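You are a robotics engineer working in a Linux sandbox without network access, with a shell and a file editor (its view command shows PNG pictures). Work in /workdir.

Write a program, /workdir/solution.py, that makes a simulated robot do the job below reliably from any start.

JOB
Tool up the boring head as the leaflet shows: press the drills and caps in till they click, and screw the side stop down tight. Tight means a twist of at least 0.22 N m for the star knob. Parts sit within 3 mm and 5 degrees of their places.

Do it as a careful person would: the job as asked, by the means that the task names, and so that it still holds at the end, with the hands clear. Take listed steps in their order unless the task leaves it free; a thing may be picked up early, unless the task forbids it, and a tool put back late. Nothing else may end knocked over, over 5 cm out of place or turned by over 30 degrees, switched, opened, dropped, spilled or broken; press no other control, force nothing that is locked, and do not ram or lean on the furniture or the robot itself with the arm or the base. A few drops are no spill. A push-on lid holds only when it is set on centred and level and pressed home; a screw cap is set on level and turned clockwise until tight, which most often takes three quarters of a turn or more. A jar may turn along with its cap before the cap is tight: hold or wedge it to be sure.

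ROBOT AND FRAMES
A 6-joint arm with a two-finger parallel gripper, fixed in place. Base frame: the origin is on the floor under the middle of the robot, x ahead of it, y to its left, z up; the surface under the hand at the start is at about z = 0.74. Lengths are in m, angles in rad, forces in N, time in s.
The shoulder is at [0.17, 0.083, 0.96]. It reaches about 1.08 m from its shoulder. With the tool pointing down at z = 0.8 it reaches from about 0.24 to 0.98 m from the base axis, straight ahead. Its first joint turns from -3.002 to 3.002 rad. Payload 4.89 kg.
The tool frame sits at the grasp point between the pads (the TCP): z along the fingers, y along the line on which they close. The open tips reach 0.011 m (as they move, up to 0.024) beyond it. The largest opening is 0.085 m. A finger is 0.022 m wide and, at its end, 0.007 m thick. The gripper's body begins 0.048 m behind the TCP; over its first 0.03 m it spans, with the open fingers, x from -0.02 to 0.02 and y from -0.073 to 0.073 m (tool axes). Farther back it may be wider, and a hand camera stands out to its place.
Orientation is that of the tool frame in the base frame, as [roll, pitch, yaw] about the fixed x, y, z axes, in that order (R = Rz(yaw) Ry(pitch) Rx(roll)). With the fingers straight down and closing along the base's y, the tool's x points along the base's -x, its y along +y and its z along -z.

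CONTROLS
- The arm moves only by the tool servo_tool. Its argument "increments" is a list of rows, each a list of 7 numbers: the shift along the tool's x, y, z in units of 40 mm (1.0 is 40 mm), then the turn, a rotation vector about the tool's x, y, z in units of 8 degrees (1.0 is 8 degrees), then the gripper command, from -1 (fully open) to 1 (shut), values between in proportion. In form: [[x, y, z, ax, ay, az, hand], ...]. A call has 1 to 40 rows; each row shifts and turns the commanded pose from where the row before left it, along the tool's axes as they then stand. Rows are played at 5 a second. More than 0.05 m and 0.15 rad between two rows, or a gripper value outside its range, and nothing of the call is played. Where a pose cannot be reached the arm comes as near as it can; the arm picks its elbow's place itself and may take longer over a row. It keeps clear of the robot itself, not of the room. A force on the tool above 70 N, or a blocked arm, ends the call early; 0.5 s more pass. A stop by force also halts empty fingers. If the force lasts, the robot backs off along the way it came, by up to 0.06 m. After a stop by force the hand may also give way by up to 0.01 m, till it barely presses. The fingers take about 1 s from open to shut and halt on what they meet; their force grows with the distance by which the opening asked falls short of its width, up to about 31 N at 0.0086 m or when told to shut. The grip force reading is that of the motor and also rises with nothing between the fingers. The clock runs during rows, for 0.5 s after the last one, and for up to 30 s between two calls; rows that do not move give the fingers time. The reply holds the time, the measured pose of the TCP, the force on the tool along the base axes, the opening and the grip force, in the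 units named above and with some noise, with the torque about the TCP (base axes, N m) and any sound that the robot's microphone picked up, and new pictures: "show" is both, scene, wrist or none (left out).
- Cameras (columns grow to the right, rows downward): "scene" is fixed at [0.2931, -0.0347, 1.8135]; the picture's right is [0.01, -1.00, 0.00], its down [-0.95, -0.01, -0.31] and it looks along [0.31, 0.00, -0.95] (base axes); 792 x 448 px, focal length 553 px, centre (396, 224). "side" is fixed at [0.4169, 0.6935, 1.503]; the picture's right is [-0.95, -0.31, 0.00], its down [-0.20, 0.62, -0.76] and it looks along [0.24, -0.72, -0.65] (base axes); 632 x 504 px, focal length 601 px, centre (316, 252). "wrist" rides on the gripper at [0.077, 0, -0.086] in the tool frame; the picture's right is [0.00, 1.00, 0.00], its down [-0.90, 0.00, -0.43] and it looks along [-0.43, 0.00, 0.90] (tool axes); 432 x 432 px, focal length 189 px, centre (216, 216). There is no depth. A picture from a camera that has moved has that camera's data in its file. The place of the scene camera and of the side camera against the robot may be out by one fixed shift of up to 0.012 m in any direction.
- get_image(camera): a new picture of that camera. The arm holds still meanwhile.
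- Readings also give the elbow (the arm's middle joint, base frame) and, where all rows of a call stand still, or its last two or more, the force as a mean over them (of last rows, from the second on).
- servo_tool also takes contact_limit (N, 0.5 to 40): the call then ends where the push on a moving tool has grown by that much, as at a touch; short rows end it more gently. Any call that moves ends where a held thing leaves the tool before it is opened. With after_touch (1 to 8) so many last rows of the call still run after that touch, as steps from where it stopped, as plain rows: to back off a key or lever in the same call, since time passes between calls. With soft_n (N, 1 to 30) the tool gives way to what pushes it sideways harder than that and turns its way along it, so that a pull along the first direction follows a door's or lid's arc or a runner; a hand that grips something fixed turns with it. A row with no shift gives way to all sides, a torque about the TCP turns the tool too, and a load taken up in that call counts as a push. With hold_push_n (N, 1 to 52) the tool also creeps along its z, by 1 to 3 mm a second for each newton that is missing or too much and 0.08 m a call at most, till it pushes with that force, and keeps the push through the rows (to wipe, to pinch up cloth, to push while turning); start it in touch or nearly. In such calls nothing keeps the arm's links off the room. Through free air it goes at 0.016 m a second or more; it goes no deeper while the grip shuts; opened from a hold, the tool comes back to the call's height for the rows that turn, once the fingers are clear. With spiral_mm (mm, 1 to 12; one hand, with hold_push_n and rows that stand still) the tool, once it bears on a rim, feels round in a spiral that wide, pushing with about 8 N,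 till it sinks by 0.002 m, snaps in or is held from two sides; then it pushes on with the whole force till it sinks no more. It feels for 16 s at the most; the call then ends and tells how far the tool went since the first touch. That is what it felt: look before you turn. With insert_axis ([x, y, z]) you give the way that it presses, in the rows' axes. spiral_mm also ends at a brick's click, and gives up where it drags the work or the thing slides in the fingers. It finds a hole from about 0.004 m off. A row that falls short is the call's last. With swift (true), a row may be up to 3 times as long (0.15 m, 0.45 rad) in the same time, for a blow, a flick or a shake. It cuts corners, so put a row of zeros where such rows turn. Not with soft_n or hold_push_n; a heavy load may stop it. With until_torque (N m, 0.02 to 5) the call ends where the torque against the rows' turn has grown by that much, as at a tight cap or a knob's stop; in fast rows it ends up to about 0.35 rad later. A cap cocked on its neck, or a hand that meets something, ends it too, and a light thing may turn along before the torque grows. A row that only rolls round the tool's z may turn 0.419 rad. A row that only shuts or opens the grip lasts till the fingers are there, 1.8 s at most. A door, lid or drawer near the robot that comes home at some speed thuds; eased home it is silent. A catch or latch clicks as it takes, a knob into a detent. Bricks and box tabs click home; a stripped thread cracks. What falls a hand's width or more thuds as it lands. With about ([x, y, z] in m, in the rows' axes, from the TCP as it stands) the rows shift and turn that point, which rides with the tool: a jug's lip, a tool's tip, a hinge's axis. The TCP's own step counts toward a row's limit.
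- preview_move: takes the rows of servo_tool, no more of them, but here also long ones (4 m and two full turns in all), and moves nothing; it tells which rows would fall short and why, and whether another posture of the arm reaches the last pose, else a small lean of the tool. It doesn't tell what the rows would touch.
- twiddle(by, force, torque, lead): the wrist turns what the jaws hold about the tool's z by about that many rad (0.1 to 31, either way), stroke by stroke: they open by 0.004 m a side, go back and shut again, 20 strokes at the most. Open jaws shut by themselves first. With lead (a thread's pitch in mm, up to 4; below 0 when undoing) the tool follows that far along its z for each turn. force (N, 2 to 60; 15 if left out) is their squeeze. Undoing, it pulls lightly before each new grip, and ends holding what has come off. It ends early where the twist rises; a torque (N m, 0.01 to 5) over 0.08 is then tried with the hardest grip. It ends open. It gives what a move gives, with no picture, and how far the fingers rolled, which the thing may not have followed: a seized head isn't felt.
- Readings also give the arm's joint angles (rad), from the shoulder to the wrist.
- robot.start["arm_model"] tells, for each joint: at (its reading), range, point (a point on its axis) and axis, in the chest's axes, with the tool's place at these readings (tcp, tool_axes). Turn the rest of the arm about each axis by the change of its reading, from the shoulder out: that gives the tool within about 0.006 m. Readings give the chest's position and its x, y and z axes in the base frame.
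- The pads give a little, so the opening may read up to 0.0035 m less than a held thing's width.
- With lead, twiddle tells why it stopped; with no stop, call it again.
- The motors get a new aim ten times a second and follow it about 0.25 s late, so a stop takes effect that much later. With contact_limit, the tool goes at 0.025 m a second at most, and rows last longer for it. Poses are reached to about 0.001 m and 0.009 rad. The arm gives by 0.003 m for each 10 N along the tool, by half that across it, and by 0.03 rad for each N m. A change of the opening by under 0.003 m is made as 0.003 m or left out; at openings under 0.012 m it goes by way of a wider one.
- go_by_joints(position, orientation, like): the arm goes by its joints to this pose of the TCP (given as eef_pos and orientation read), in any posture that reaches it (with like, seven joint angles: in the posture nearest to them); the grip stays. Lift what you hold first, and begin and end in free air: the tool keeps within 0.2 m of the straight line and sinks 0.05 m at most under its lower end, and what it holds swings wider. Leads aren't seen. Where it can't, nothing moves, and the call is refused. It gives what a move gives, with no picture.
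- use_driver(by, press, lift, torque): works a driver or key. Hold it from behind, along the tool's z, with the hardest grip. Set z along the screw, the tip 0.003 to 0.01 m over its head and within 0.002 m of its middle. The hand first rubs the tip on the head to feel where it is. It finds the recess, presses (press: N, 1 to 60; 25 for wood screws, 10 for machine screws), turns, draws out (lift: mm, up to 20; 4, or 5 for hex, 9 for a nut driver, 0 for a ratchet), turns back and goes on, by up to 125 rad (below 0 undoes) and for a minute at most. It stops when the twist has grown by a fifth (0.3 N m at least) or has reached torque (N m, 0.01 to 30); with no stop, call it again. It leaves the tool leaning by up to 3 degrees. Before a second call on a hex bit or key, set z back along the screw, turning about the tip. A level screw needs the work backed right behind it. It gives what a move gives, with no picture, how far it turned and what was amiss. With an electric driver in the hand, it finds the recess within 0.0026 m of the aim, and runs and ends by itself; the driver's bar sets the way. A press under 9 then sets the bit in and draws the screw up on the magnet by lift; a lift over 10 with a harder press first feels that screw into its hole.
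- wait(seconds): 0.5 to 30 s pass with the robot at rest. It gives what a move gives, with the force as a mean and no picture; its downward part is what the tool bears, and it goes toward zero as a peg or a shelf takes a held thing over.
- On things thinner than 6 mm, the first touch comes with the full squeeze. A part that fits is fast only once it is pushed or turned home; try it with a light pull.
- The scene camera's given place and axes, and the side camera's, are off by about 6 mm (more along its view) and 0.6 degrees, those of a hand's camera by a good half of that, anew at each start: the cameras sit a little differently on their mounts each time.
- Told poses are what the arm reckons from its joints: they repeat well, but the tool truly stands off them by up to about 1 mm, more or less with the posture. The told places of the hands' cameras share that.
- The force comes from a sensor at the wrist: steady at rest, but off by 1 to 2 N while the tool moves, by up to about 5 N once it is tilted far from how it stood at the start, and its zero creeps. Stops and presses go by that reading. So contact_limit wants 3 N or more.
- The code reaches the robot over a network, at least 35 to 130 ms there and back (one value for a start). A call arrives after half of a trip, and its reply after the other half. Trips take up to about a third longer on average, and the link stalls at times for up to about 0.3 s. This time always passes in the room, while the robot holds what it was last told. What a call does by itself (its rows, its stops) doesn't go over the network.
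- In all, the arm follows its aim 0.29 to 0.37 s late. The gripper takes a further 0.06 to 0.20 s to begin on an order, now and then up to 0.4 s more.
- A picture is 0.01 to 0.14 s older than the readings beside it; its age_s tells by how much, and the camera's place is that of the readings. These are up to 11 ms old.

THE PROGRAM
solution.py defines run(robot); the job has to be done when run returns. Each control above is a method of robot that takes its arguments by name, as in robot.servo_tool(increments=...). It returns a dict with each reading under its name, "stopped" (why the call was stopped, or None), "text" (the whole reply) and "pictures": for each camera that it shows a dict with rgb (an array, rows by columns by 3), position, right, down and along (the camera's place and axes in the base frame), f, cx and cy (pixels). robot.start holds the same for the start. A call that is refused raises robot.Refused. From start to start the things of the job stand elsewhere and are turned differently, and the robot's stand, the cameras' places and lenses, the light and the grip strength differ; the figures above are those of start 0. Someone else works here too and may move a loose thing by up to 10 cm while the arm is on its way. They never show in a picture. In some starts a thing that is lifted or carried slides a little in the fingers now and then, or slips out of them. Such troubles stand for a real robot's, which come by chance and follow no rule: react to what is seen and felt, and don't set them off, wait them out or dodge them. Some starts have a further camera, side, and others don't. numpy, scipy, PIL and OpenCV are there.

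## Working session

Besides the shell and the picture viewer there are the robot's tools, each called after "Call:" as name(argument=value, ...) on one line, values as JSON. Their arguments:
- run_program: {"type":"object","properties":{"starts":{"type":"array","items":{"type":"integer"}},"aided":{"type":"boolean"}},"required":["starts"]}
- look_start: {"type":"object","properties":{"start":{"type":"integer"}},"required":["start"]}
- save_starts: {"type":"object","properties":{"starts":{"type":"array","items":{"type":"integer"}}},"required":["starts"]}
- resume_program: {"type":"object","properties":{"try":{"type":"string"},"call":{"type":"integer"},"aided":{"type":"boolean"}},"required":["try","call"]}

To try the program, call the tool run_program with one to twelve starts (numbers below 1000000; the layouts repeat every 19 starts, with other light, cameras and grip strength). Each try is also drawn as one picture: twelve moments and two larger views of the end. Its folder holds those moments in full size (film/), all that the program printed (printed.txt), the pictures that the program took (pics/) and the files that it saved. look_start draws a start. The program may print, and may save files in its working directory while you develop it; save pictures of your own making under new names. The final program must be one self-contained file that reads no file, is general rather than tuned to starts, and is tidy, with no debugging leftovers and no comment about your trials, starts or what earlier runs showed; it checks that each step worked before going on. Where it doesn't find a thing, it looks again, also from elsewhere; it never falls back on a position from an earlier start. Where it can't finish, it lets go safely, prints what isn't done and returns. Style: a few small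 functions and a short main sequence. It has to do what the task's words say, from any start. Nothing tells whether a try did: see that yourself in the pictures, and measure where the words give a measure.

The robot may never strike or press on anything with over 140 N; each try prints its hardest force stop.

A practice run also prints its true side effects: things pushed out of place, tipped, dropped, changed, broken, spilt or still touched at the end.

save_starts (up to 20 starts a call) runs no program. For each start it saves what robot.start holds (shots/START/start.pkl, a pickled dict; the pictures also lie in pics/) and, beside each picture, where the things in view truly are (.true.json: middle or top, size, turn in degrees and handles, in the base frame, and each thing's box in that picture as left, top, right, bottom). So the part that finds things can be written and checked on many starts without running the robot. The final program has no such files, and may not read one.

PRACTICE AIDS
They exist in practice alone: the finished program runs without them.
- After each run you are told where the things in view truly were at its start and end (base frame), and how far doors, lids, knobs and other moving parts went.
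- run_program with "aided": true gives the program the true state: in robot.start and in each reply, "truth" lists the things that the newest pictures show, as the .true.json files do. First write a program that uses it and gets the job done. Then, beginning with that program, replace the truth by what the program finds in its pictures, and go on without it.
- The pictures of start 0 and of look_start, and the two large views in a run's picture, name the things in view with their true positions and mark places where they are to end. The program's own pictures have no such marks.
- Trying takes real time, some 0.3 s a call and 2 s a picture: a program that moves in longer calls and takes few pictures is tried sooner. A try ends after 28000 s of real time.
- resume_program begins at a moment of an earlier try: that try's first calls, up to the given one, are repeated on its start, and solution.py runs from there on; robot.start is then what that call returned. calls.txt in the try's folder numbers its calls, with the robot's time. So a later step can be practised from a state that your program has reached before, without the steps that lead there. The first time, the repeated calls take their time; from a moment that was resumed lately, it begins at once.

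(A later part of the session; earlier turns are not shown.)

Call:
run_program(starts=[326,327,328,329,330,331,332,333,334,335,336,337], aided=false)

```text
start 326: the program ran to its end; ended at 788 s after 260 calls; force stops 0; side effects: none; picture: runs/046_start326/film.png
truly, at the start (base frame, m): side stop middle [0.73, 0.318, 0.754], turned -168.0 degrees; thick black drill middle [0.9, 0.394, 0.786], turned -90.0 degrees; medium orange drill middle [0.9, -0.152, 0.786], turned -90.0 degrees; blanking cap middle [0.72, 0.116, 0.75], turned -63.0 degrees; thin orange drill middle [0.9, 0.352, 0.786], turned -90.0 degrees; thin black drill middle [0.9, -0.236, 0.786], turned -90.0 degrees; blanking cap middle [1.0, -0.002, 0.75], turned -80.0 degrees; medium black drill middle [0.9, 0.478, 0.786], turned -90.0 degrees; thick orange drill middle [0.9, -0.194, 0.786], turned -90.0 degrees; star knob middle [1.013, -0.157, 0.756], turned 13.0 degrees
truly, at the end (base frame, m): side stop middle [0.875, -0.039, 0.812], turned -90.0 degrees; thick black drill middle [0.875, 0.24, 0.84], turned -89.0 degrees; medium orange drill middle [0.875, 0.208, 0.84], turned -44.0 degrees; blanking cap middle [0.875, 0.08, 0.817], turned -40.0 degrees; thin orange drill middle [0.875, 0.144, 0.84], turned -91.0 degrees; thin black drill middle [0.875, 0.112, 0.84], turned 2.0 degrees; blanking cap middle [0.875, 0.176, 0.817], turned -42.0 degrees; medium black drill middle [0.875, 0.048, 0.84], turned -13.0 degrees; thick orange drill middle [0.875, 0.016, 0.84], turned -91.0 degrees; star knob middle [0.875, -0.047, 0.832], turned 14.0 degrees; leaflet middle [1.169, -0.074, 0.873], turned -96.0 degrees
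The head is tooled up.

start 327: the program ran to its end; ended at 812 s after 270 calls; force stops 0; side effects: none; picture: runs/046_start327/film.png
truly, at the start (base frame, m): side stop middle [0.868, -0.005, 0.754], turned -17.0 degrees; thick black drill middle [0.8, 0.294, 0.786], turned -90.0 degrees; medium orange drill middle [0.8, -0.252, 0.786], turned -90.0 degrees; blanking cap middle [0.884, 0.231, 0.75], turned -141.0 degrees; thin orange drill middle [0.8, 0.252, 0.786], turned -90.0 degrees; thin black drill middle [0.8, -0.336, 0.786], turned -90.0 degrees; blanking cap middle [0.675, -0.175, 0.75], turned 55.0 degrees; medium black drill middle [0.8, 0.378, 0.786], turned -90.0 degrees; thick orange drill middle [0.8, -0.294, 0.786], turned -90.0 degrees; star knob middle [0.892, -0.205, 0.756], turned 93.0 degrees
truly, at the end (base frame, m): side stop middle [0.775, -0.139, 0.812], turned -90.0 degrees; thick black drill middle [0.775, 0.14, 0.84], turned 135.0 degrees; medium orange drill middle [0.775, 0.108, 0.84], turned 30.0 degrees; blanking cap middle [0.775, 0.076, 0.817], turned -85.0 degrees; thin orange drill middle [0.775, 0.044, 0.84], turned 150.0 degrees; thin black drill middle [0.775, 0.012, 0.84], turned -90.0 degrees; blanking cap middle [0.775, -0.02, 0.817], turned -71.0 degrees; medium black drill middle [0.775, -0.052, 0.84], turned 150.0 degrees; thick orange drill middle [0.775, -0.084, 0.84], turned -89.0 degrees; star knob middle [0.775, -0.147, 0.832], turned 8.0 degrees; leaflet middle [1.066, -0.209, 0.873], turned -94.0 degrees
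Try 1: the held thing left the tool.
Try 1: the second cap is not where it was.
The head is tooled up.

start 328: the program ran to its end; ended at 760 s after 245 calls; force stops 0; side effects: none; picture: runs/046_start328/film.png
truly, at the start (base frame, m): side stop middle [0.676, -0.017, 0.754], turned -79.0 degrees; thick black drill middle [0.8, 0.294, 0.786], turned -90.0 degrees; medium orange drill middle [0.8, -0.252, 0.786], turned -90.0 degrees; blanking cap middle [0.694, 0.277, 0.75], turned 128.0 degrees; thin orange drill middle [0.8, 0.252, 0.786], turned -90.0 degrees; thin black drill middle [0.8, -0.336, 0.786], turned -90.0 degrees; blanking cap middle [0.671, -0.339, 0.75], turned -178.0 degrees; medium black drill middle [0.8, 0.378, 0.786], turned -90.0 degrees; thick orange drill middle [0.8, -0.294, 0.786], turned -90.0 degrees; star knob middle [0.628, -0.252, 0.756], turned -158.0 degrees
truly, at the end (base frame, m): side stop middle [0.775, -0.139, 0.812], turned -90.0 degrees; thick black drill middle [0.775, 0.14, 0.84], turned -89.0 degrees; medium orange drill middle [0.775, 0.108, 0.84], turned -15.0 degrees; blanking cap middle [0.775, 0.076, 0.817], turned -83.0 degrees; thin orange drill middle [0.775, 0.044, 0.84], turned -89.0 degrees; thin black drill middle [0.775, 0.012, 0.84], turned -45.0 degrees; blanking cap middle [0.775, -0.02, 0.817], turned -90.0 degrees; medium black drill middle [0.775, -0.052, 0.84], turned -60.0 degrees; thick orange drill middle [0.775, -0.084, 0.84], turned -90.0 degrees; star knob middle [0.776, -0.146, 0.832], turned 81.0 degrees; leaflet middle [1.028, -0.226, 0.873], turned -86.0 degrees
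The head is tooled up.

start 329: the program ran to its end; ended at 1093 s after 385 calls; force stops 0; side effects: none; picture: runs/046_start329/film.png
truly, at the start (base frame, m): side stop middle [0.72, 0.139, 0.754], turned -138.0 degrees; thick black drill middle [0.85, 0.294, 0.786], turned -90.0 degrees; medium orange drill middle [0.85, -0.252, 0.786], turned -90.0 degrees; blanking cap middle [0.948, 0.09, 0.75], turned -107.0 degrees; thin orange drill middle [0.85, 0.252, 0.786], turned -90.0 degrees; thin black drill middle [0.85, -0.336, 0.786], turned -90.0 degrees; blanking cap middle [0.689, -0.016, 0.75], turned -178.0 degrees; medium black drill middle [0.85, 0.378, 0.786], turned -90.0 degrees; thick orange drill middle [0.85, -0.294, 0.786], turned -90.0 degrees; star knob middle [0.772, 0.04, 0.756], turned 8.0 degrees
truly, at the end (base frame, m): side stop middle [0.825, -0.139, 0.812], turned -90.0 degrees; thick black drill middle [0.825, 0.14, 0.84], turned -91.0 degrees; medium orange drill middle [0.825, 0.108, 0.84], turned 180.0 degrees; blanking cap middle [0.825, 0.076, 0.817], turned 178.0 degrees; thin orange drill middle [0.825, 0.044, 0.84], turned -90.0 degrees; thin black drill middle [0.825, 0.012, 0.84], turned -165.0 degrees; blanking cap middle [0.825, -0.02, 0.817], turned 63.0 degrees; medium black drill middle [0.825, -0.052, 0.84], turned -44.0 degrees; thick orange drill middle [0.825, -0.084, 0.84], turned -160.0 degrees; star knob middle [0.825, -0.147, 0.832], turned 8.0 degrees; leaflet middle [1.009, -0.174, 0.873], turned -97.0 degrees
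Try 1: the held thing left the tool.
Try 1: the held thing left the tool.
Try 2: the held thing left the tool.
Try 3: the held thing left the tool.
Try 4: the held thing left the tool.
The head is tooled up.

start 330: the program ran to its end; ended at 853 s after 298 calls; force stops 0; side effects: none; picture: runs/046_start330/film.png
truly, at the start (base frame, m): side stop middle [0.743, 0.364, 0.754], turned -179.0 degrees; thick black drill middle [0.9, 0.394, 0.786], turned -90.0 degrees; medium orange drill middle [0.9, -0.152, 0.786], turned -90.0 degrees; blanking cap middle [0.784, 0.033, 0.75], turned -160.0 degrees; thin orange drill middle [0.9, 0.352, 0.786], turned -90.0 degrees; thin black drill middle [0.9, -0.236, 0.786], turned -90.0 degrees; blanking cap middle [0.771, -0.04, 0.75], turned -113.0 degrees; medium black drill middle [0.9, 0.478, 0.786], turned -90.0 degrees; thick orange drill middle [0.9, -0.194, 0.786], turned -90.0 degrees; star knob middle [0.995, 0.054, 0.756], turned 13.0 degrees
truly, at the end (base frame, m): side stop middle [0.875, -0.039, 0.812], turned -90.0 degrees; thick black drill middle [0.875, 0.24, 0.84], turned -91.0 degrees; medium orange drill middle [0.875, 0.208, 0.84], turned 1.0 degrees; blanking cap middle [0.875, 0.08, 0.817], turned -109.0 degrees; thin orange drill middle [0.875, 0.144, 0.84], turned -90.0 degrees; thin black drill middle [0.875, 0.112, 0.84], turned 1.0 degrees; blanking cap middle [0.875, 0.176, 0.817], turned -27.0 degrees; medium black drill middle [0.875, 0.048, 0.84], turned -31.0 degrees; thick orange drill middle [0.875, 0.016, 0.84], turned -89.0 degrees; star knob middle [0.876, -0.045, 0.832], turned 150.0 degrees; leaflet middle [1.185, -0.05, 0.873], turned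 -88.0 degrees
Try 1: the held thing left the tool.
The head is tooled up.

start 331: the program ran to its end; ended at 790 s after 253 calls; force stops 0; side effects: none; picture: runs/046_start331/film.png
truly, at the start (base frame, m): side stop middle [0.667, 0.27, 0.754], turned 78.0 degrees; thick black drill middle [0.8, 0.344, 0.786], turned -90.0 degrees; medium orange drill middle [0.8, -0.202, 0.786], turned -90.0 degrees; blanking cap middle [0.7, 0.104, 0.75], turned -8.0 degrees; thin orange drill middle [0.8, 0.302, 0.786], turned -90.0 degrees; thin black drill middle [0.8, -0.286, 0.786], turned -90.0 degrees; blanking cap middle [0.694, -0.163, 0.75], turned 119.0 degrees; medium black drill middle [0.8, 0.428, 0.786], turned -90.0 degrees; thick orange drill middle [0.8, -0.244, 0.786], turned -90.0 degrees; star knob middle [0.843, -0.024, 0.756], turned 17.0 degrees
truly, at the end (base frame, m): side stop middle [0.775, -0.09, 0.812], turned -90.0 degrees; thick black drill middle [0.775, 0.19, 0.84], turned -90.0 degrees; medium orange drill middle [0.775, 0.158, 0.84], turned -45.0 degrees; blanking cap middle [0.775, 0.126, 0.817], turned 46.0 degrees; thin orange drill middle [0.775, 0.094, 0.84], turned -90.0 degrees; thin black drill middle [0.775, 0.062, 0.84], turned -45.0 degrees; blanking cap middle [0.775, 0.03, 0.817], turned -134.0 degrees; medium black drill middle [0.775, -0.002, 0.84], turned -60.0 degrees; thick orange drill middle [0.775, -0.034, 0.84], turned -90.0 degrees; star knob middle [0.774, -0.096, 0.832], turned -119.0 degrees; leaflet middle [1.01, -0.119, 0.873], turned -87.0 degrees
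Try 1: the star knob is not where it was.
The head is tooled up.

start 332: the program ran to its end; ended at 799 s after 258 calls; force stops 0; side effects: none; picture: runs/046_start332/film.png
truly, at the start (base frame, m): side stop middle [1.032, 0.3, 0.754], turned -6.0 degrees; thick black drill middle [0.95, 0.244, 0.786], turned -90.0 degrees; medium orange drill middle [0.95, -0.302, 0.786], turned -90.0 degrees; blanking cap middle [0.801, 0.149, 0.75], turned 38.0 degrees; thin orange drill middle [0.95, 0.202, 0.786], turned -90.0 degrees; thin black drill middle [0.95, -0.386, 0.786], turned -90.0 degrees; blanking cap middle [0.841, -0.172, 0.75], turned 27.0 degrees; medium black drill middle [0.95, 0.328, 0.786], turned -90.0 degrees; thick orange drill middle [0.95, -0.344, 0.786], turned -90.0 degrees; star knob middle [0.87, -0.039, 0.756], turned -166.0 degrees
truly, at the end (base frame, m): side stop middle [0.925, -0.189, 0.812], turned -90.0 degrees; thick black drill middle [0.925, 0.09, 0.84], turned -90.0 degrees; medium orange drill middle [0.925, 0.058, 0.84], turned -150.0 degrees; blanking cap middle [0.925, 0.026, 0.817], turned 15.0 degrees; thin orange drill middle [0.925, -0.006, 0.84], turned -90.0 degrees; thin black drill middle [0.925, -0.038, 0.84], turned -149.0 degrees; blanking cap middle [0.925, -0.07, 0.817], turned 15.0 degrees; medium black drill middle [0.925, -0.102, 0.84], turned -30.0 degrees; thick orange drill middle [0.925, -0.134, 0.84], turned -120.0 degrees; star knob middle [0.926, -0.196, 0.832], turned 84.0 degrees; leaflet middle [1.158, -0.295, 0.873], turned -100.0 degrees
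The head is tooled up.

start 333: the program ran to its end; ended at 880 s after 310 calls; force stops 0; side effects: none; picture: runs/046_start333/film.png
truly, at the start (base frame, m): side stop middle [0.801, 0.415, 0.754], turned -15.0 degrees; thick black drill middle [0.8, 0.244, 0.786], turned -90.0 degrees; medium orange drill middle [0.8, -0.302, 0.786], turned -90.0 degrees; blanking cap middle [0.878, -0.066, 0.75], turned -153.0 degrees; thin orange drill middle [0.8, 0.202, 0.786], turned -90.0 degrees; thin black drill middle [0.8, -0.386, 0.786], turned -90.0 degrees; blanking cap middle [0.604, -0.149, 0.75], turned 138.0 degrees; medium black drill middle [0.8, 0.328, 0.786], turned -90.0 degrees; thick orange drill middle [0.8, -0.344, 0.786], turned -90.0 degrees; star knob middle [0.824, -0.533, 0.756], turned -20.0 degrees
truly, at the end (base frame, m): side stop middle [0.775, -0.189, 0.812], turned -90.0 degrees; thick black drill middle [0.775, 0.09, 0.84], turned 175.0 degrees; medium orange drill middle [0.775, 0.058, 0.84], turned 178.0 degrees; blanking cap middle [0.775, -0.07, 0.817], turned -149.0 degrees; thin orange drill middle [0.775, -0.006, 0.84], turned -91.0 degrees; thin black drill middle [0.775, -0.038, 0.84], turned 179.0 degrees; blanking cap middle [0.775, 0.026, 0.817], turned -134.0 degrees; medium black drill middle [0.775, -0.102, 0.84], turned -43.0 degrees; thick orange drill middle [0.775, -0.134, 0.84], turned -172.0 degrees; star knob middle [0.774, -0.197, 0.832], turned -64.0 degrees; leaflet middle [1.046, -0.268, 0.873], turned -98.0 degrees
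Try 1: the thick black drill has slipped.
Try 2: the held thing left the tool.
Try 1: the held thing left the tool.
The head is tooled up.

start 334: the program ran to its end; ended at 790 s after 255 calls; force stops 0; side effects: none; picture: runs/046_start334/film.png
truly, at the start (base frame, m): side stop middle [0.562, 0.024, 0.754], turned -7.0 degrees; thick black drill middle [0.8, 0.294, 0.786], turned -90.0 degrees; medium orange drill middle [0.8, -0.252, 0.786], turned -90.0 degrees; blanking cap middle [0.901, 0.42, 0.75], turned 152.0 degrees; thin orange drill middle [0.8, 0.252, 0.786], turned -90.0 degrees; thin black drill middle [0.8, -0.336, 0.786], turned -90.0 degrees; blanking cap middle [0.83, -0.208, 0.75], turned 82.0 degrees; medium black drill middle [0.8, 0.378, 0.786], turned -90.0 degrees; thick orange drill middle [0.8, -0.294, 0.786], turned -90.0 degrees; star knob middle [0.894, -0.246, 0.756], turned 87.0 degrees
truly, at the end (base frame, m): side stop middle [0.775, -0.139, 0.812], turned -90.0 degrees; thick black drill middle [0.775, 0.14, 0.84], turned -90.0 degrees; medium orange drill middle [0.775, 0.108, 0.84], turned 179.0 degrees; blanking cap middle [0.775, 0.076, 0.817], turned -122.0 degrees; thin orange drill middle [0.775, 0.044, 0.84], turned -90.0 degrees; thin black drill middle [0.775, 0.012, 0.84], turned 178.0 degrees; blanking cap middle [0.775, -0.02, 0.817], turned -5.0 degrees; medium black drill middle [0.775, -0.052, 0.84], turned -44.0 degrees; thick orange drill middle [0.775, -0.084, 0.84], turned -164.0 degrees; star knob middle [0.776, -0.146, 0.832], turned 118.0 degrees; leaflet middle [1.048, -0.154, 0.873], turned -94.0 degrees
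The head is tooled up.

start 335: the program ran to its end; ended at 1135 s after 398 calls; force stops 0; side effects: none; picture: runs/046_start335/film.png
truly, at the start (base frame, m): side stop middle [0.614, 0.448, 0.754], turned 95.0 degrees; thick black drill middle [0.85, 0.394, 0.786], turned -90.0 degrees; medium orange drill middle [0.85, -0.152, 0.786], turned -90.0 degrees; blanking cap middle [0.935, 0.38, 0.75], turned 42.0 degrees; thin orange drill middle [0.85, 0.352, 0.786], turned -90.0 degrees; thin black drill middle [0.85, -0.236, 0.786], turned -90.0 degrees; blanking cap middle [0.741, 0.021, 0.75], turned 127.0 degrees; medium black drill middle [0.85, 0.478, 0.786], turned -90.0 degrees; thick orange drill middle [0.85, -0.194, 0.786], turned -90.0 degrees; star knob middle [0.716, 0.125, 0.756], turned 172.0 degrees
truly, at the end (base frame, m): side stop middle [0.825, -0.039, 0.812], turned -90.0 degrees; thick black drill middle [0.825, 0.24, 0.84], turned -90.0 degrees; medium orange drill middle [0.825, 0.208, 0.84], turned 0.0 degrees; blanking cap middle [0.825, 0.08, 0.817], turned -90.0 degrees; thin orange drill middle [0.825, 0.144, 0.84], turned -79.0 degrees; thin black drill middle [0.825, 0.112, 0.84], turned 0.0 degrees; blanking cap middle [0.825, 0.176, 0.817], turned 17.0 degrees; medium black drill middle [0.825, 0.048, 0.84], turned -15.0 degrees; thick orange drill middle [0.825, 0.016, 0.84], turned -89.0 degrees; star knob middle [0.824, -0.045, 0.832], turned -136.0 degrees; leaflet middle [1.018, -0.18, 0.873], turned -96.0 degrees
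Try 1: the force on the tool changed by as much as was asked.
Try 2: the held thing left the tool.
Try 1: the held thing left the tool.
Try 2: the held thing left the tool.
Try 3: the held thing left the tool.
Try 4: the held thing left the tool.
Try 5: the held thing left the tool.
Try 6: the first cap has slipped.
The head is tooled up.

start 336: the program ran to its end; ended at 1024 s after 341 calls; force stops 0; side effects: none; picture: runs/046_start336/film.png
truly, at the start (base frame, m): side stop middle [0.584, 0.459, 0.754], turned -117.0 degrees; thick black drill middle [0.8, 0.394, 0.786], turned -90.0 degrees; medium orange drill middle [0.8, -0.152, 0.786], turned -90.0 degrees; blanking cap middle [0.874, 0.137, 0.75], turned 13.0 degrees; thin orange drill middle [0.8, 0.352, 0.786], turned -90.0 degrees; thin black drill middle [0.8, -0.236, 0.786], turned -90.0 degrees; blanking cap middle [0.865, 0.051, 0.75], turned -121.0 degrees; medium black drill middle [0.8, 0.478, 0.786], turned -90.0 degrees; thick orange drill middle [0.8, -0.194, 0.786], turned -90.0 degrees; star knob middle [0.717, 0.018, 0.756], turned 167.0 degrees
truly, at the end (base frame, m): side stop middle [0.775, -0.039, 0.812], turned -90.0 degrees; thick black drill middle [0.775, 0.24, 0.84], turned -89.0 degrees; medium orange drill middle [0.775, 0.208, 0.84], turned 1.0 degrees; blanking cap middle [0.775, 0.176, 0.817], turned -117.0 degrees; thin orange drill middle [0.775, 0.144, 0.84], turned -88.0 degrees; thin black drill middle [0.775, 0.112, 0.84], turned -15.0 degrees; blanking cap middle [0.775, 0.08, 0.817], turned 160.0 degrees; medium black drill middle [0.775, 0.048, 0.84], turned -88.0 degrees; thick orange drill middle [0.775, 0.016,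 0.84], turned -89.0 degrees; star knob middle [0.776, -0.045, 0.832], turned 155.0 degrees; leaflet middle [1.034, -0.05, 0.873], turned -85.0 degrees
Try 1: the held thing left the tool.
Try 2: the held thing left the tool.
Try 3: the held thing left the tool.
The head is tooled up.

start 337: the program ran to its end; ended at 939 s after 315 calls; force stops 0; side effects: none; picture: runs/046_start337/film.png
truly, at the start (base frame, m): side stop middle [0.834, 0.135, 0.754], turned 170.0 degrees; thick black drill middle [0.75, 0.394, 0.786], turned -90.0 degrees; medium orange drill middle [0.75, -0.152, 0.786], turned -90.0 degrees; blanking cap middle [0.855, 0.365, 0.75], turned -39.0 degrees; thin orange drill middle [0.75, 0.352, 0.786], turned -90.0 degrees; thin black drill middle [0.75, -0.236, 0.786], turned -90.0 degrees; blanking cap middle [0.826, -0.186, 0.75], turned -14.0 degrees; medium black drill middle [0.75, 0.478, 0.786], turned -90.0 degrees; thick orange drill middle [0.75, -0.194, 0.786], turned -90.0 degrees; star knob middle [0.669, 0.142, 0.756], turned 47.0 degrees
truly, at the end (base frame, m): side stop middle [0.725, -0.039, 0.812], turned -90.0 degrees; thick black drill middle [0.725, 0.24, 0.84], turned 135.0 degrees; medium orange drill middle [0.725, 0.208, 0.84], turned -16.0 degrees; blanking cap middle [0.725, 0.176, 0.817], turned -153.0 degrees; thin orange drill middle [0.725, 0.144, 0.84], turned 149.0 degrees; thin black drill middle [0.725, 0.112, 0.84], turned 13.0 degrees; blanking cap middle [0.725, 0.08, 0.817], turned -64.0 degrees; medium black drill middle [0.725, 0.048, 0.84], turned 94.0 degrees; thick orange drill middle [0.725, 0.016, 0.84], turned -89.0 degrees; star knob middle [0.725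, -0.047, 0.832], turned 7.0 degrees; leaflet middle [1.017, -0.048, 0.873], turned -90.0 degrees
Try 1: the held thing left the tool.
Try 2: the held thing left the tool.
Try 1: the thin black drill has slipped.
Try 1: the held thing left the tool.
The head is tooled up.
```

View /workdir/runs/046_start335/film.png

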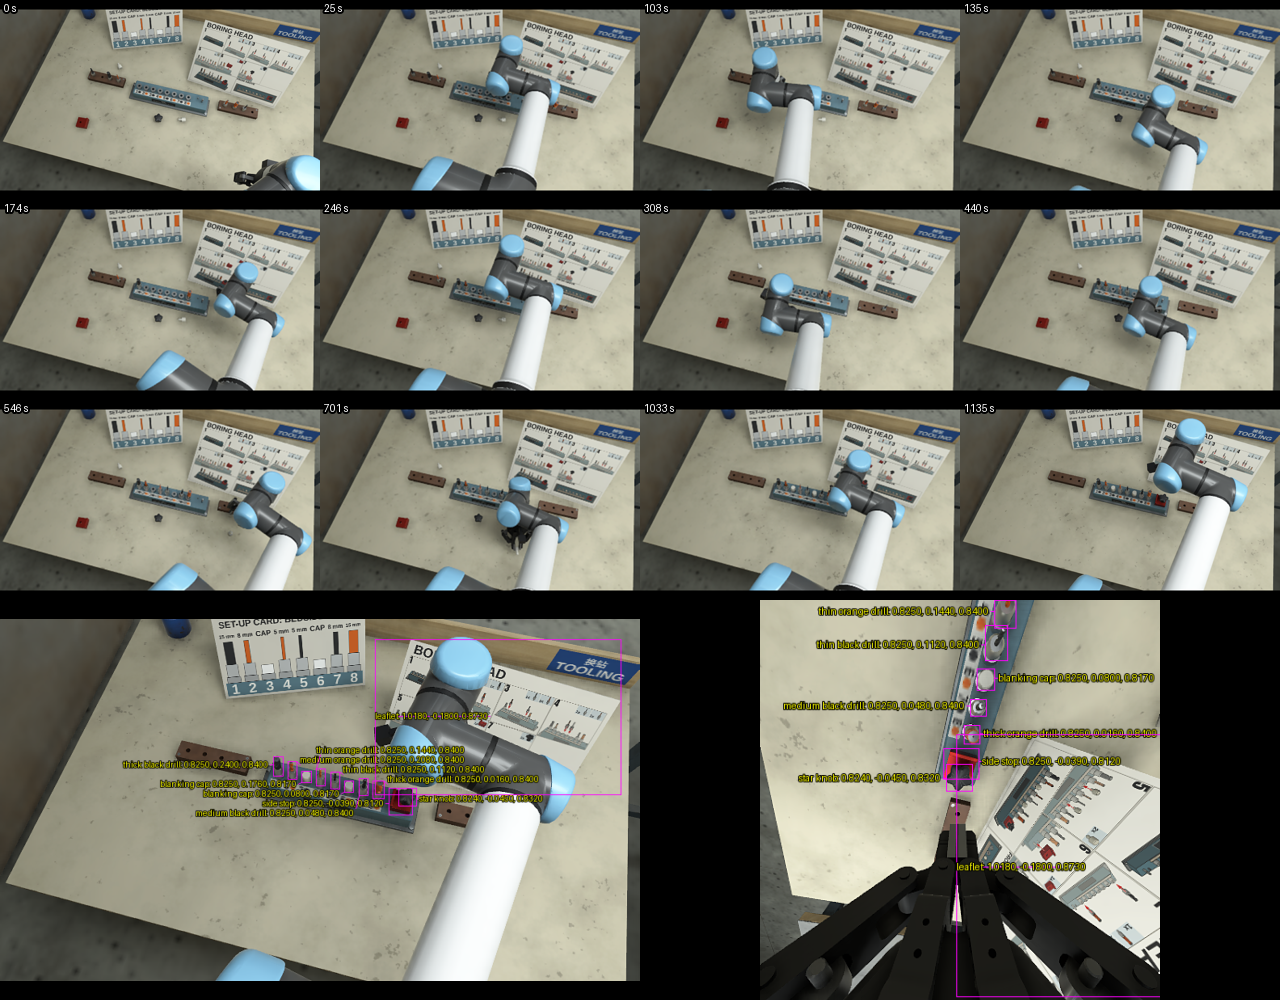

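```bash
cd /workdir; cat runs/046_*/printed.txt | sed 's/^Try [0-9]*: //' | sort | uniq -c; md5sum solution.py runs/046_start335/solution.py
```

```text
     12 The head is tooled up.
      1 the first cap has slipped.
      1 the force on the tool changed by as much as was asked.
     21 the held thing left the tool.
      1 the second cap is not where it was.
      1 the star knob is not where it was.
      1 the thick black drill has slipped.
      1 the thin black drill has slipped.
285c929e64dbad61cac7c7c7492949c0  solution.py
285c929e64dbad61cac7c7c7492949c0  runs/046_start335/solution.py
```

Call:
run_program(starts=[338,339,340,341,342,343,344], aided=false)

```text
start 338: the program ran to its end; ended at 774 s after 255 calls; force stops 0; side effects: none; picture: runs/047_start338/film.png
truly, at the start (base frame, m): side stop middle [0.418, 0.804, 0.754], turned -4.0 degrees; thick black drill middle [0.428, 0.632, 0.786], turned -45.0 degrees; medium orange drill middle [0.814, 0.246, 0.786], turned -45.0 degrees; blanking cap middle [0.562, 0.642, 0.75], turned 43.0 degrees; thin orange drill middle [0.458, 0.603, 0.786], turned -45.0 degrees; thin black drill middle [0.874, 0.187, 0.786], turned -45.0 degrees; blanking cap middle [0.628, 0.263, 0.75], turned 12.0 degrees; medium black drill middle [0.369, 0.692, 0.786], turned -45.0 degrees; thick orange drill middle [0.844, 0.217, 0.786], turned -45.0 degrees; star knob middle [0.584, 0.354, 0.756], turned 96.0 degrees
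truly, at the end (base frame, m): side stop middle [0.717, 0.309, 0.812], turned -45.0 degrees; thick black drill middle [0.52, 0.506, 0.84], turned -45.0 degrees; medium orange drill middle [0.542, 0.483, 0.84], turned 45.0 degrees; blanking cap middle [0.565, 0.461, 0.817], turned -86.0 degrees; thin orange drill middle [0.587, 0.438, 0.84], turned -42.0 degrees; thin black drill middle [0.61, 0.415, 0.84], turned -44.0 degrees; blanking cap middle [0.633, 0.393, 0.817], turned -90.0 degrees; medium black drill middle [0.655, 0.37, 0.84], turned 3.0 degrees; thick orange drill middle [0.678, 0.347, 0.84], turned -45.0 degrees; star knob middle [0.723, 0.304, 0.832], turned 126.0 degrees; leaflet middle [0.887, 0.39, 0.873], turned -48.0 degrees
Try 1: the held thing left the tool.
The head is tooled up.

start 339: the program ran to its end; ended at 820 s after 272 calls; force stops 0; side effects: none; picture: runs/047_start339/film.png
truly, at the start (base frame, m): side stop middle [0.72, 0.3, 0.754], turned 149.0 degrees; thick black drill middle [0.9, 0.344, 0.786], turned -90.0 degrees; medium orange drill middle [0.9, -0.202, 0.786], turned -90.0 degrees; blanking cap middle [0.97, 0.085, 0.75], turned -123.0 degrees; thin orange drill middle [0.9, 0.302, 0.786], turned -90.0 degrees; thin black drill middle [0.9, -0.286, 0.786], turned -90.0 degrees; blanking cap middle [0.978, 0.004, 0.75], turned -155.0 degrees; medium black drill middle [0.9, 0.428, 0.786], turned -90.0 degrees; thick orange drill middle [0.9, -0.244, 0.786], turned -90.0 degrees; star knob middle [0.65, -0.134, 0.756], turned 113.0 degrees
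truly, at the end (base frame, m): side stop middle [0.875, -0.089, 0.812], turned -90.0 degrees; thick black drill middle [0.875, 0.19, 0.84], turned -91.0 degrees; medium orange drill middle [0.875, 0.158, 0.84], turned -16.0 degrees; blanking cap middle [0.875, 0.126, 0.817], turned -117.0 degrees; thin orange drill middle [0.875, 0.094, 0.84], turned -90.0 degrees; thin black drill middle [0.875, 0.062, 0.84], turned 1.0 degrees; blanking cap middle [0.875, 0.03, 0.817], turned -114.0 degrees; medium black drill middle [0.875, -0.002, 0.84], turned -30.0 degrees; thick orange drill middle [0.875, -0.034, 0.84], turned -90.0 degrees; star knob middle [0.876, -0.096, 0.832], turned 81.0 degrees; leaflet middle [1.154, -0.146, 0.873], turned -103.0 degrees
The head is tooled up.

start 340: the program ran to its end; ended at 802 s after 262 calls; force stops 0; side effects: none; picture: runs/047_start340/film.png
truly, at the start (base frame, m): side stop middle [0.739, 0.398, 0.754], turned 125.0 degrees; thick black drill middle [0.9, 0.344, 0.786], turned -90.0 degrees; medium orange drill middle [0.9, -0.202, 0.786], turned -90.0 degrees; blanking cap middle [0.967, 0.245, 0.75], turned -169.0 degrees; thin orange drill middle [0.9, 0.302, 0.786], turned -90.0 degrees; thin black drill middle [0.9, -0.286, 0.786], turned -90.0 degrees; blanking cap middle [0.771, -0.249, 0.75], turned -98.0 degrees; medium black drill middle [0.9, 0.428, 0.786], turned -90.0 degrees; thick orange drill middle [0.9, -0.244, 0.786], turned -90.0 degrees; star knob middle [0.97, -0.352, 0.756], turned -56.0 degrees
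truly, at the end (base frame, m): side stop middle [0.875, -0.089, 0.812], turned -90.0 degrees; thick black drill middle [0.875, 0.19, 0.84], turned -90.0 degrees; medium orange drill middle [0.875, 0.158, 0.84], turned -167.0 degrees; blanking cap middle [0.875, 0.126, 0.817], turned 138.0 degrees; thin orange drill middle [0.875, 0.094, 0.84], turned -90.0 degrees; thin black drill middle [0.875, 0.062, 0.84], turned 179.0 degrees; blanking cap middle [0.875, 0.03, 0.817], turned -13.0 degrees; medium black drill middle [0.875, -0.002, 0.84], turned -31.0 degrees; thick orange drill middle [0.875, -0.034, 0.84], turned -150.0 degrees; star knob middle [0.875, -0.095, 0.832], turned 158.0 degrees; leaflet middle [1.16, -0.147, 0.873], turned -94.0 degrees
The head is tooled up.

start 341: the program ran to its end; ended at 1174 s after 404 calls; force stops 0; side effects: none; picture: runs/047_start341/film.png
truly, at the start (base frame, m): side stop middle [0.758, 0.076, 0.754], turned 8.0 degrees; thick black drill middle [0.9, 0.394, 0.786], turned -90.0 degrees; medium orange drill middle [0.9, -0.152, 0.786], turned -90.0 degrees; blanking cap middle [0.939, 0.444, 0.75], turned -115.0 degrees; thin orange drill middle [0.9, 0.352, 0.786], turned -90.0 degrees; thin black drill middle [0.9, -0.236, 0.786], turned -90.0 degrees; blanking cap middle [0.994, 0.121, 0.75], turned -11.0 degrees; medium black drill middle [0.9, 0.478, 0.786], turned -90.0 degrees; thick orange drill middle [0.9, -0.194, 0.786], turned -90.0 degrees; star knob middle [0.819, -0.04, 0.756], turned -115.0 degrees
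truly, at the end (base frame, m): side stop middle [0.875, -0.039, 0.812], turned -90.0 degrees; thick black drill middle [0.875, 0.24, 0.84], turned 137.0 degrees; medium orange drill middle [0.875, 0.208, 0.84], turned -166.0 degrees; blanking cap middle [0.875, 0.176, 0.817], turned 108.0 degrees; thin orange drill middle [0.875, 0.144, 0.84], turned 69.0 degrees; thin black drill middle [0.875, 0.112, 0.84], turned 180.0 degrees; blanking cap middle [0.875, 0.08, 0.817], turned 114.0 degrees; medium black drill middle [0.875, 0.048, 0.84], turned 134.0 degrees; thick orange drill middle [0.875, 0.016, 0.84], turned -150.0 degrees; star knob middle [0.874, -0.045, 0.832], turned -134.0 degrees; leaflet middle [1.169, -0.054, 0.873], turned -82.0 degrees
Try 1: the held thing left the tool.
Try 2: the thick black drill has slipped.
Try 1: the thin orange drill has slipped.
Try 1: the held thing left the tool.
Try 1: the held thing left the tool.
The head is tooled up.

start 342: the program ran to its end; ended at 1078 s after 363 calls; force stops 0; side effects: none; picture: runs/047_start342/film.png
truly, at the start (base frame, m): side stop middle [0.539, -0.009, 0.754], turned -24.0 degrees; thick black drill middle [0.75, 0.244, 0.786], turned -90.0 degrees; medium orange drill middle [0.75, -0.302, 0.786], turned -90.0 degrees; blanking cap middle [0.764, 0.153, 0.75], turned 39.0 degrees; thin orange drill middle [0.75, 0.202, 0.786], turned -90.0 degrees; thin black drill middle [0.75, -0.386, 0.786], turned -90.0 degrees; blanking cap middle [0.611, -0.071, 0.75], turned 56.0 degrees; medium black drill middle [0.75, 0.328, 0.786], turned -90.0 degrees; thick orange drill middle [0.75, -0.344, 0.786], turned -90.0 degrees; star knob middle [0.574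, -0.14, 0.756], turned 132.0 degrees
truly, at the end (base frame, m): side stop middle [0.725, -0.189, 0.812], turned -90.0 degrees; thick black drill middle [0.725, 0.09, 0.84], turned -90.0 degrees; medium orange drill middle [0.725, 0.058, 0.84], turned 1.0 degrees; blanking cap middle [0.725, -0.07, 0.817], turned 45.0 degrees; thin orange drill middle [0.725, -0.006, 0.84], turned -90.0 degrees; thin black drill middle [0.725, -0.038, 0.84], turned 1.0 degrees; blanking cap middle [0.725, 0.026, 0.817], turned -124.0 degrees; medium black drill middle [0.725, -0.102, 0.84], turned -60.0 degrees; thick orange drill middle [0.725, -0.134, 0.84], turned -90.0 degrees; star knob middle [0.724, -0.195, 0.832], turned -136.0 degrees; leaflet middle [0.974, -0.254, 0.873], turned -105.0 degrees
Try 1: the first cap is not where it was.
Try 1: the held thing left the tool.
Try 2: the held thing left the tool.
Try 3: the held thing left the tool.
The head is tooled up.

start 343: the program ran to its end; ended at 801 s after 271 calls; force stops 0; side effects: none; picture: runs/047_start343/film.png
truly, at the start (base frame, m): side stop middle [0.725, 0.116, 0.754], turned 30.0 degrees; thick black drill middle [0.9, 0.294, 0.786], turned -90.0 degrees; medium orange drill middle [0.9, -0.252, 0.786], turned -90.0 degrees; blanking cap middle [0.984, 0.267, 0.75], turned -115.0 degrees; thin orange drill middle [0.9, 0.252, 0.786], turned -90.0 degrees; thin black drill middle [0.9, -0.336, 0.786], turned -90.0 degrees; blanking cap middle [0.978, -0.006, 0.75], turned -123.0 degrees; medium black drill middle [0.9, 0.378, 0.786], turned -90.0 degrees; thick orange drill middle [0.9, -0.294, 0.786], turned -90.0 degrees; star knob middle [0.791, -0.392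, 0.756], turned 76.0 degrees
truly, at the end (base frame, m): side stop middle [0.875, -0.139, 0.812], turned -90.0 degrees; thick black drill middle [0.875, 0.14, 0.84], turned -90.0 degrees; medium orange drill middle [0.875, 0.108, 0.84], turned 0.0 degrees; blanking cap middle [0.875, -0.02, 0.817], turned -72.0 degrees; thin orange drill middle [0.875, 0.044, 0.84], turned -90.0 degrees; thin black drill middle [0.875, 0.012, 0.84], turned -91.0 degrees; blanking cap middle [0.875, 0.076, 0.817], turned -101.0 degrees; medium black drill middle [0.875, -0.052, 0.84], turned -15.0 degrees; thick orange drill middle [0.875, -0.084, 0.84], turned -90.0 degrees; star knob middle [0.876, -0.146, 0.832], turned 82.0 degrees; leaflet middle [1.173, -0.179, 0.873], turned -82.0 degrees
The head is tooled up.

start 344: the program ran to its end; ended at 788 s after 257 calls; force stops 0; side effects: none; picture: runs/047_start344/film.png
truly, at the start (base frame, m): side stop middle [0.646, 0.045, 0.754], turned -37.0 degrees; thick black drill middle [0.9, 0.294, 0.786], turned -90.0 degrees; medium orange drill middle [0.9, -0.252, 0.786], turned -90.0 degrees; blanking cap middle [0.783, 0.297, 0.75], turned 87.0 degrees; thin orange drill middle [0.9, 0.252, 0.786], turned -90.0 degrees; thin black drill middle [0.9, -0.336, 0.786], turned -90.0 degrees; blanking cap middle [0.819, -0.5, 0.75], turned -3.0 degrees; medium black drill middle [0.9, 0.378, 0.786], turned -90.0 degrees; thick orange drill middle [0.9, -0.294, 0.786], turned -90.0 degrees; star knob middle [0.99, -0.286, 0.756], turned 169.0 degrees
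truly, at the end (base frame, m): side stop middle [0.875, -0.139, 0.812], turned -90.0 degrees; thick black drill middle [0.875, 0.14, 0.84], turned 121.0 degrees; medium orange drill middle [0.875, 0.108, 0.84], turned 179.0 degrees; blanking cap middle [0.875, 0.076, 0.817], turned -17.0 degrees; thin orange drill middle [0.875, 0.044, 0.84], turned 151.0 degrees; thin black drill middle [0.875, 0.012, 0.84], turned -165.0 degrees; blanking cap middle [0.875, -0.02, 0.817], turned -13.0 degrees; medium black drill middle [0.875, -0.052, 0.84], turned 150.0 degrees; thick orange drill middle [0.875, -0.084, 0.84], turned -166.0 degrees; star knob middle [0.874, -0.145, 0.832], turned -134.0 degrees; leaflet middle [1.156, -0.189, 0.873], turned -91.0 degrees
The head is tooled up.
```

```bash
cd /workdir && md5sum solution.py final_046.py runs/04[67]_*/solution.py | awk '{print $1}' | sort | uniq -c; cat runs/04[67]_*/printed.txt | sed 's/^Try [0-9]*: //' | sort | uniq -c; echo "tries with a slip or drop: $(grep -l 'left the tool\|has slipped' runs/04[67]_*/printed.txt | wc -l)"; grep -n -i "truth\|pickle\|open(\|start [0-9]\|TODO\|debug" solution.py
```

```text
     21 285c929e64dbad61cac7c7c7492949c0
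     19 The head is tooled up.
      1 the first cap has slipped.
      1 the first cap is not where it was.
      1 the force on the tool changed by as much as was asked.
     28 the held thing left the tool.
      1 the second cap is not where it was.
      1 the star knob is not where it was.
      2 the thick black drill has slipped.
      1 the thin black drill has slipped.
      1 the thin orange drill has slipped.
tries with a slip or drop: 10
```

View /workdir/runs/047_start341/film.png

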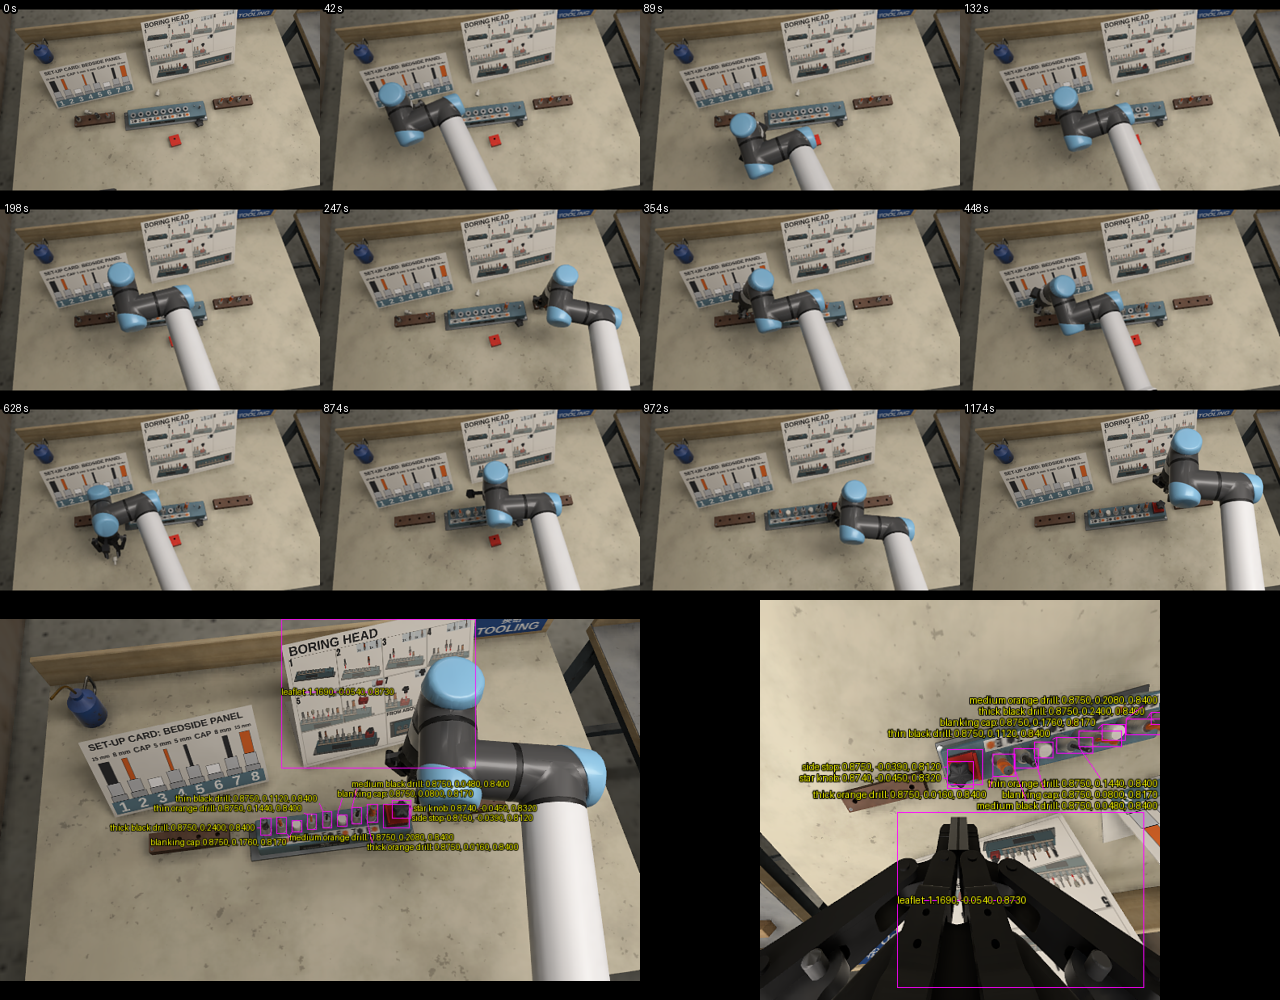

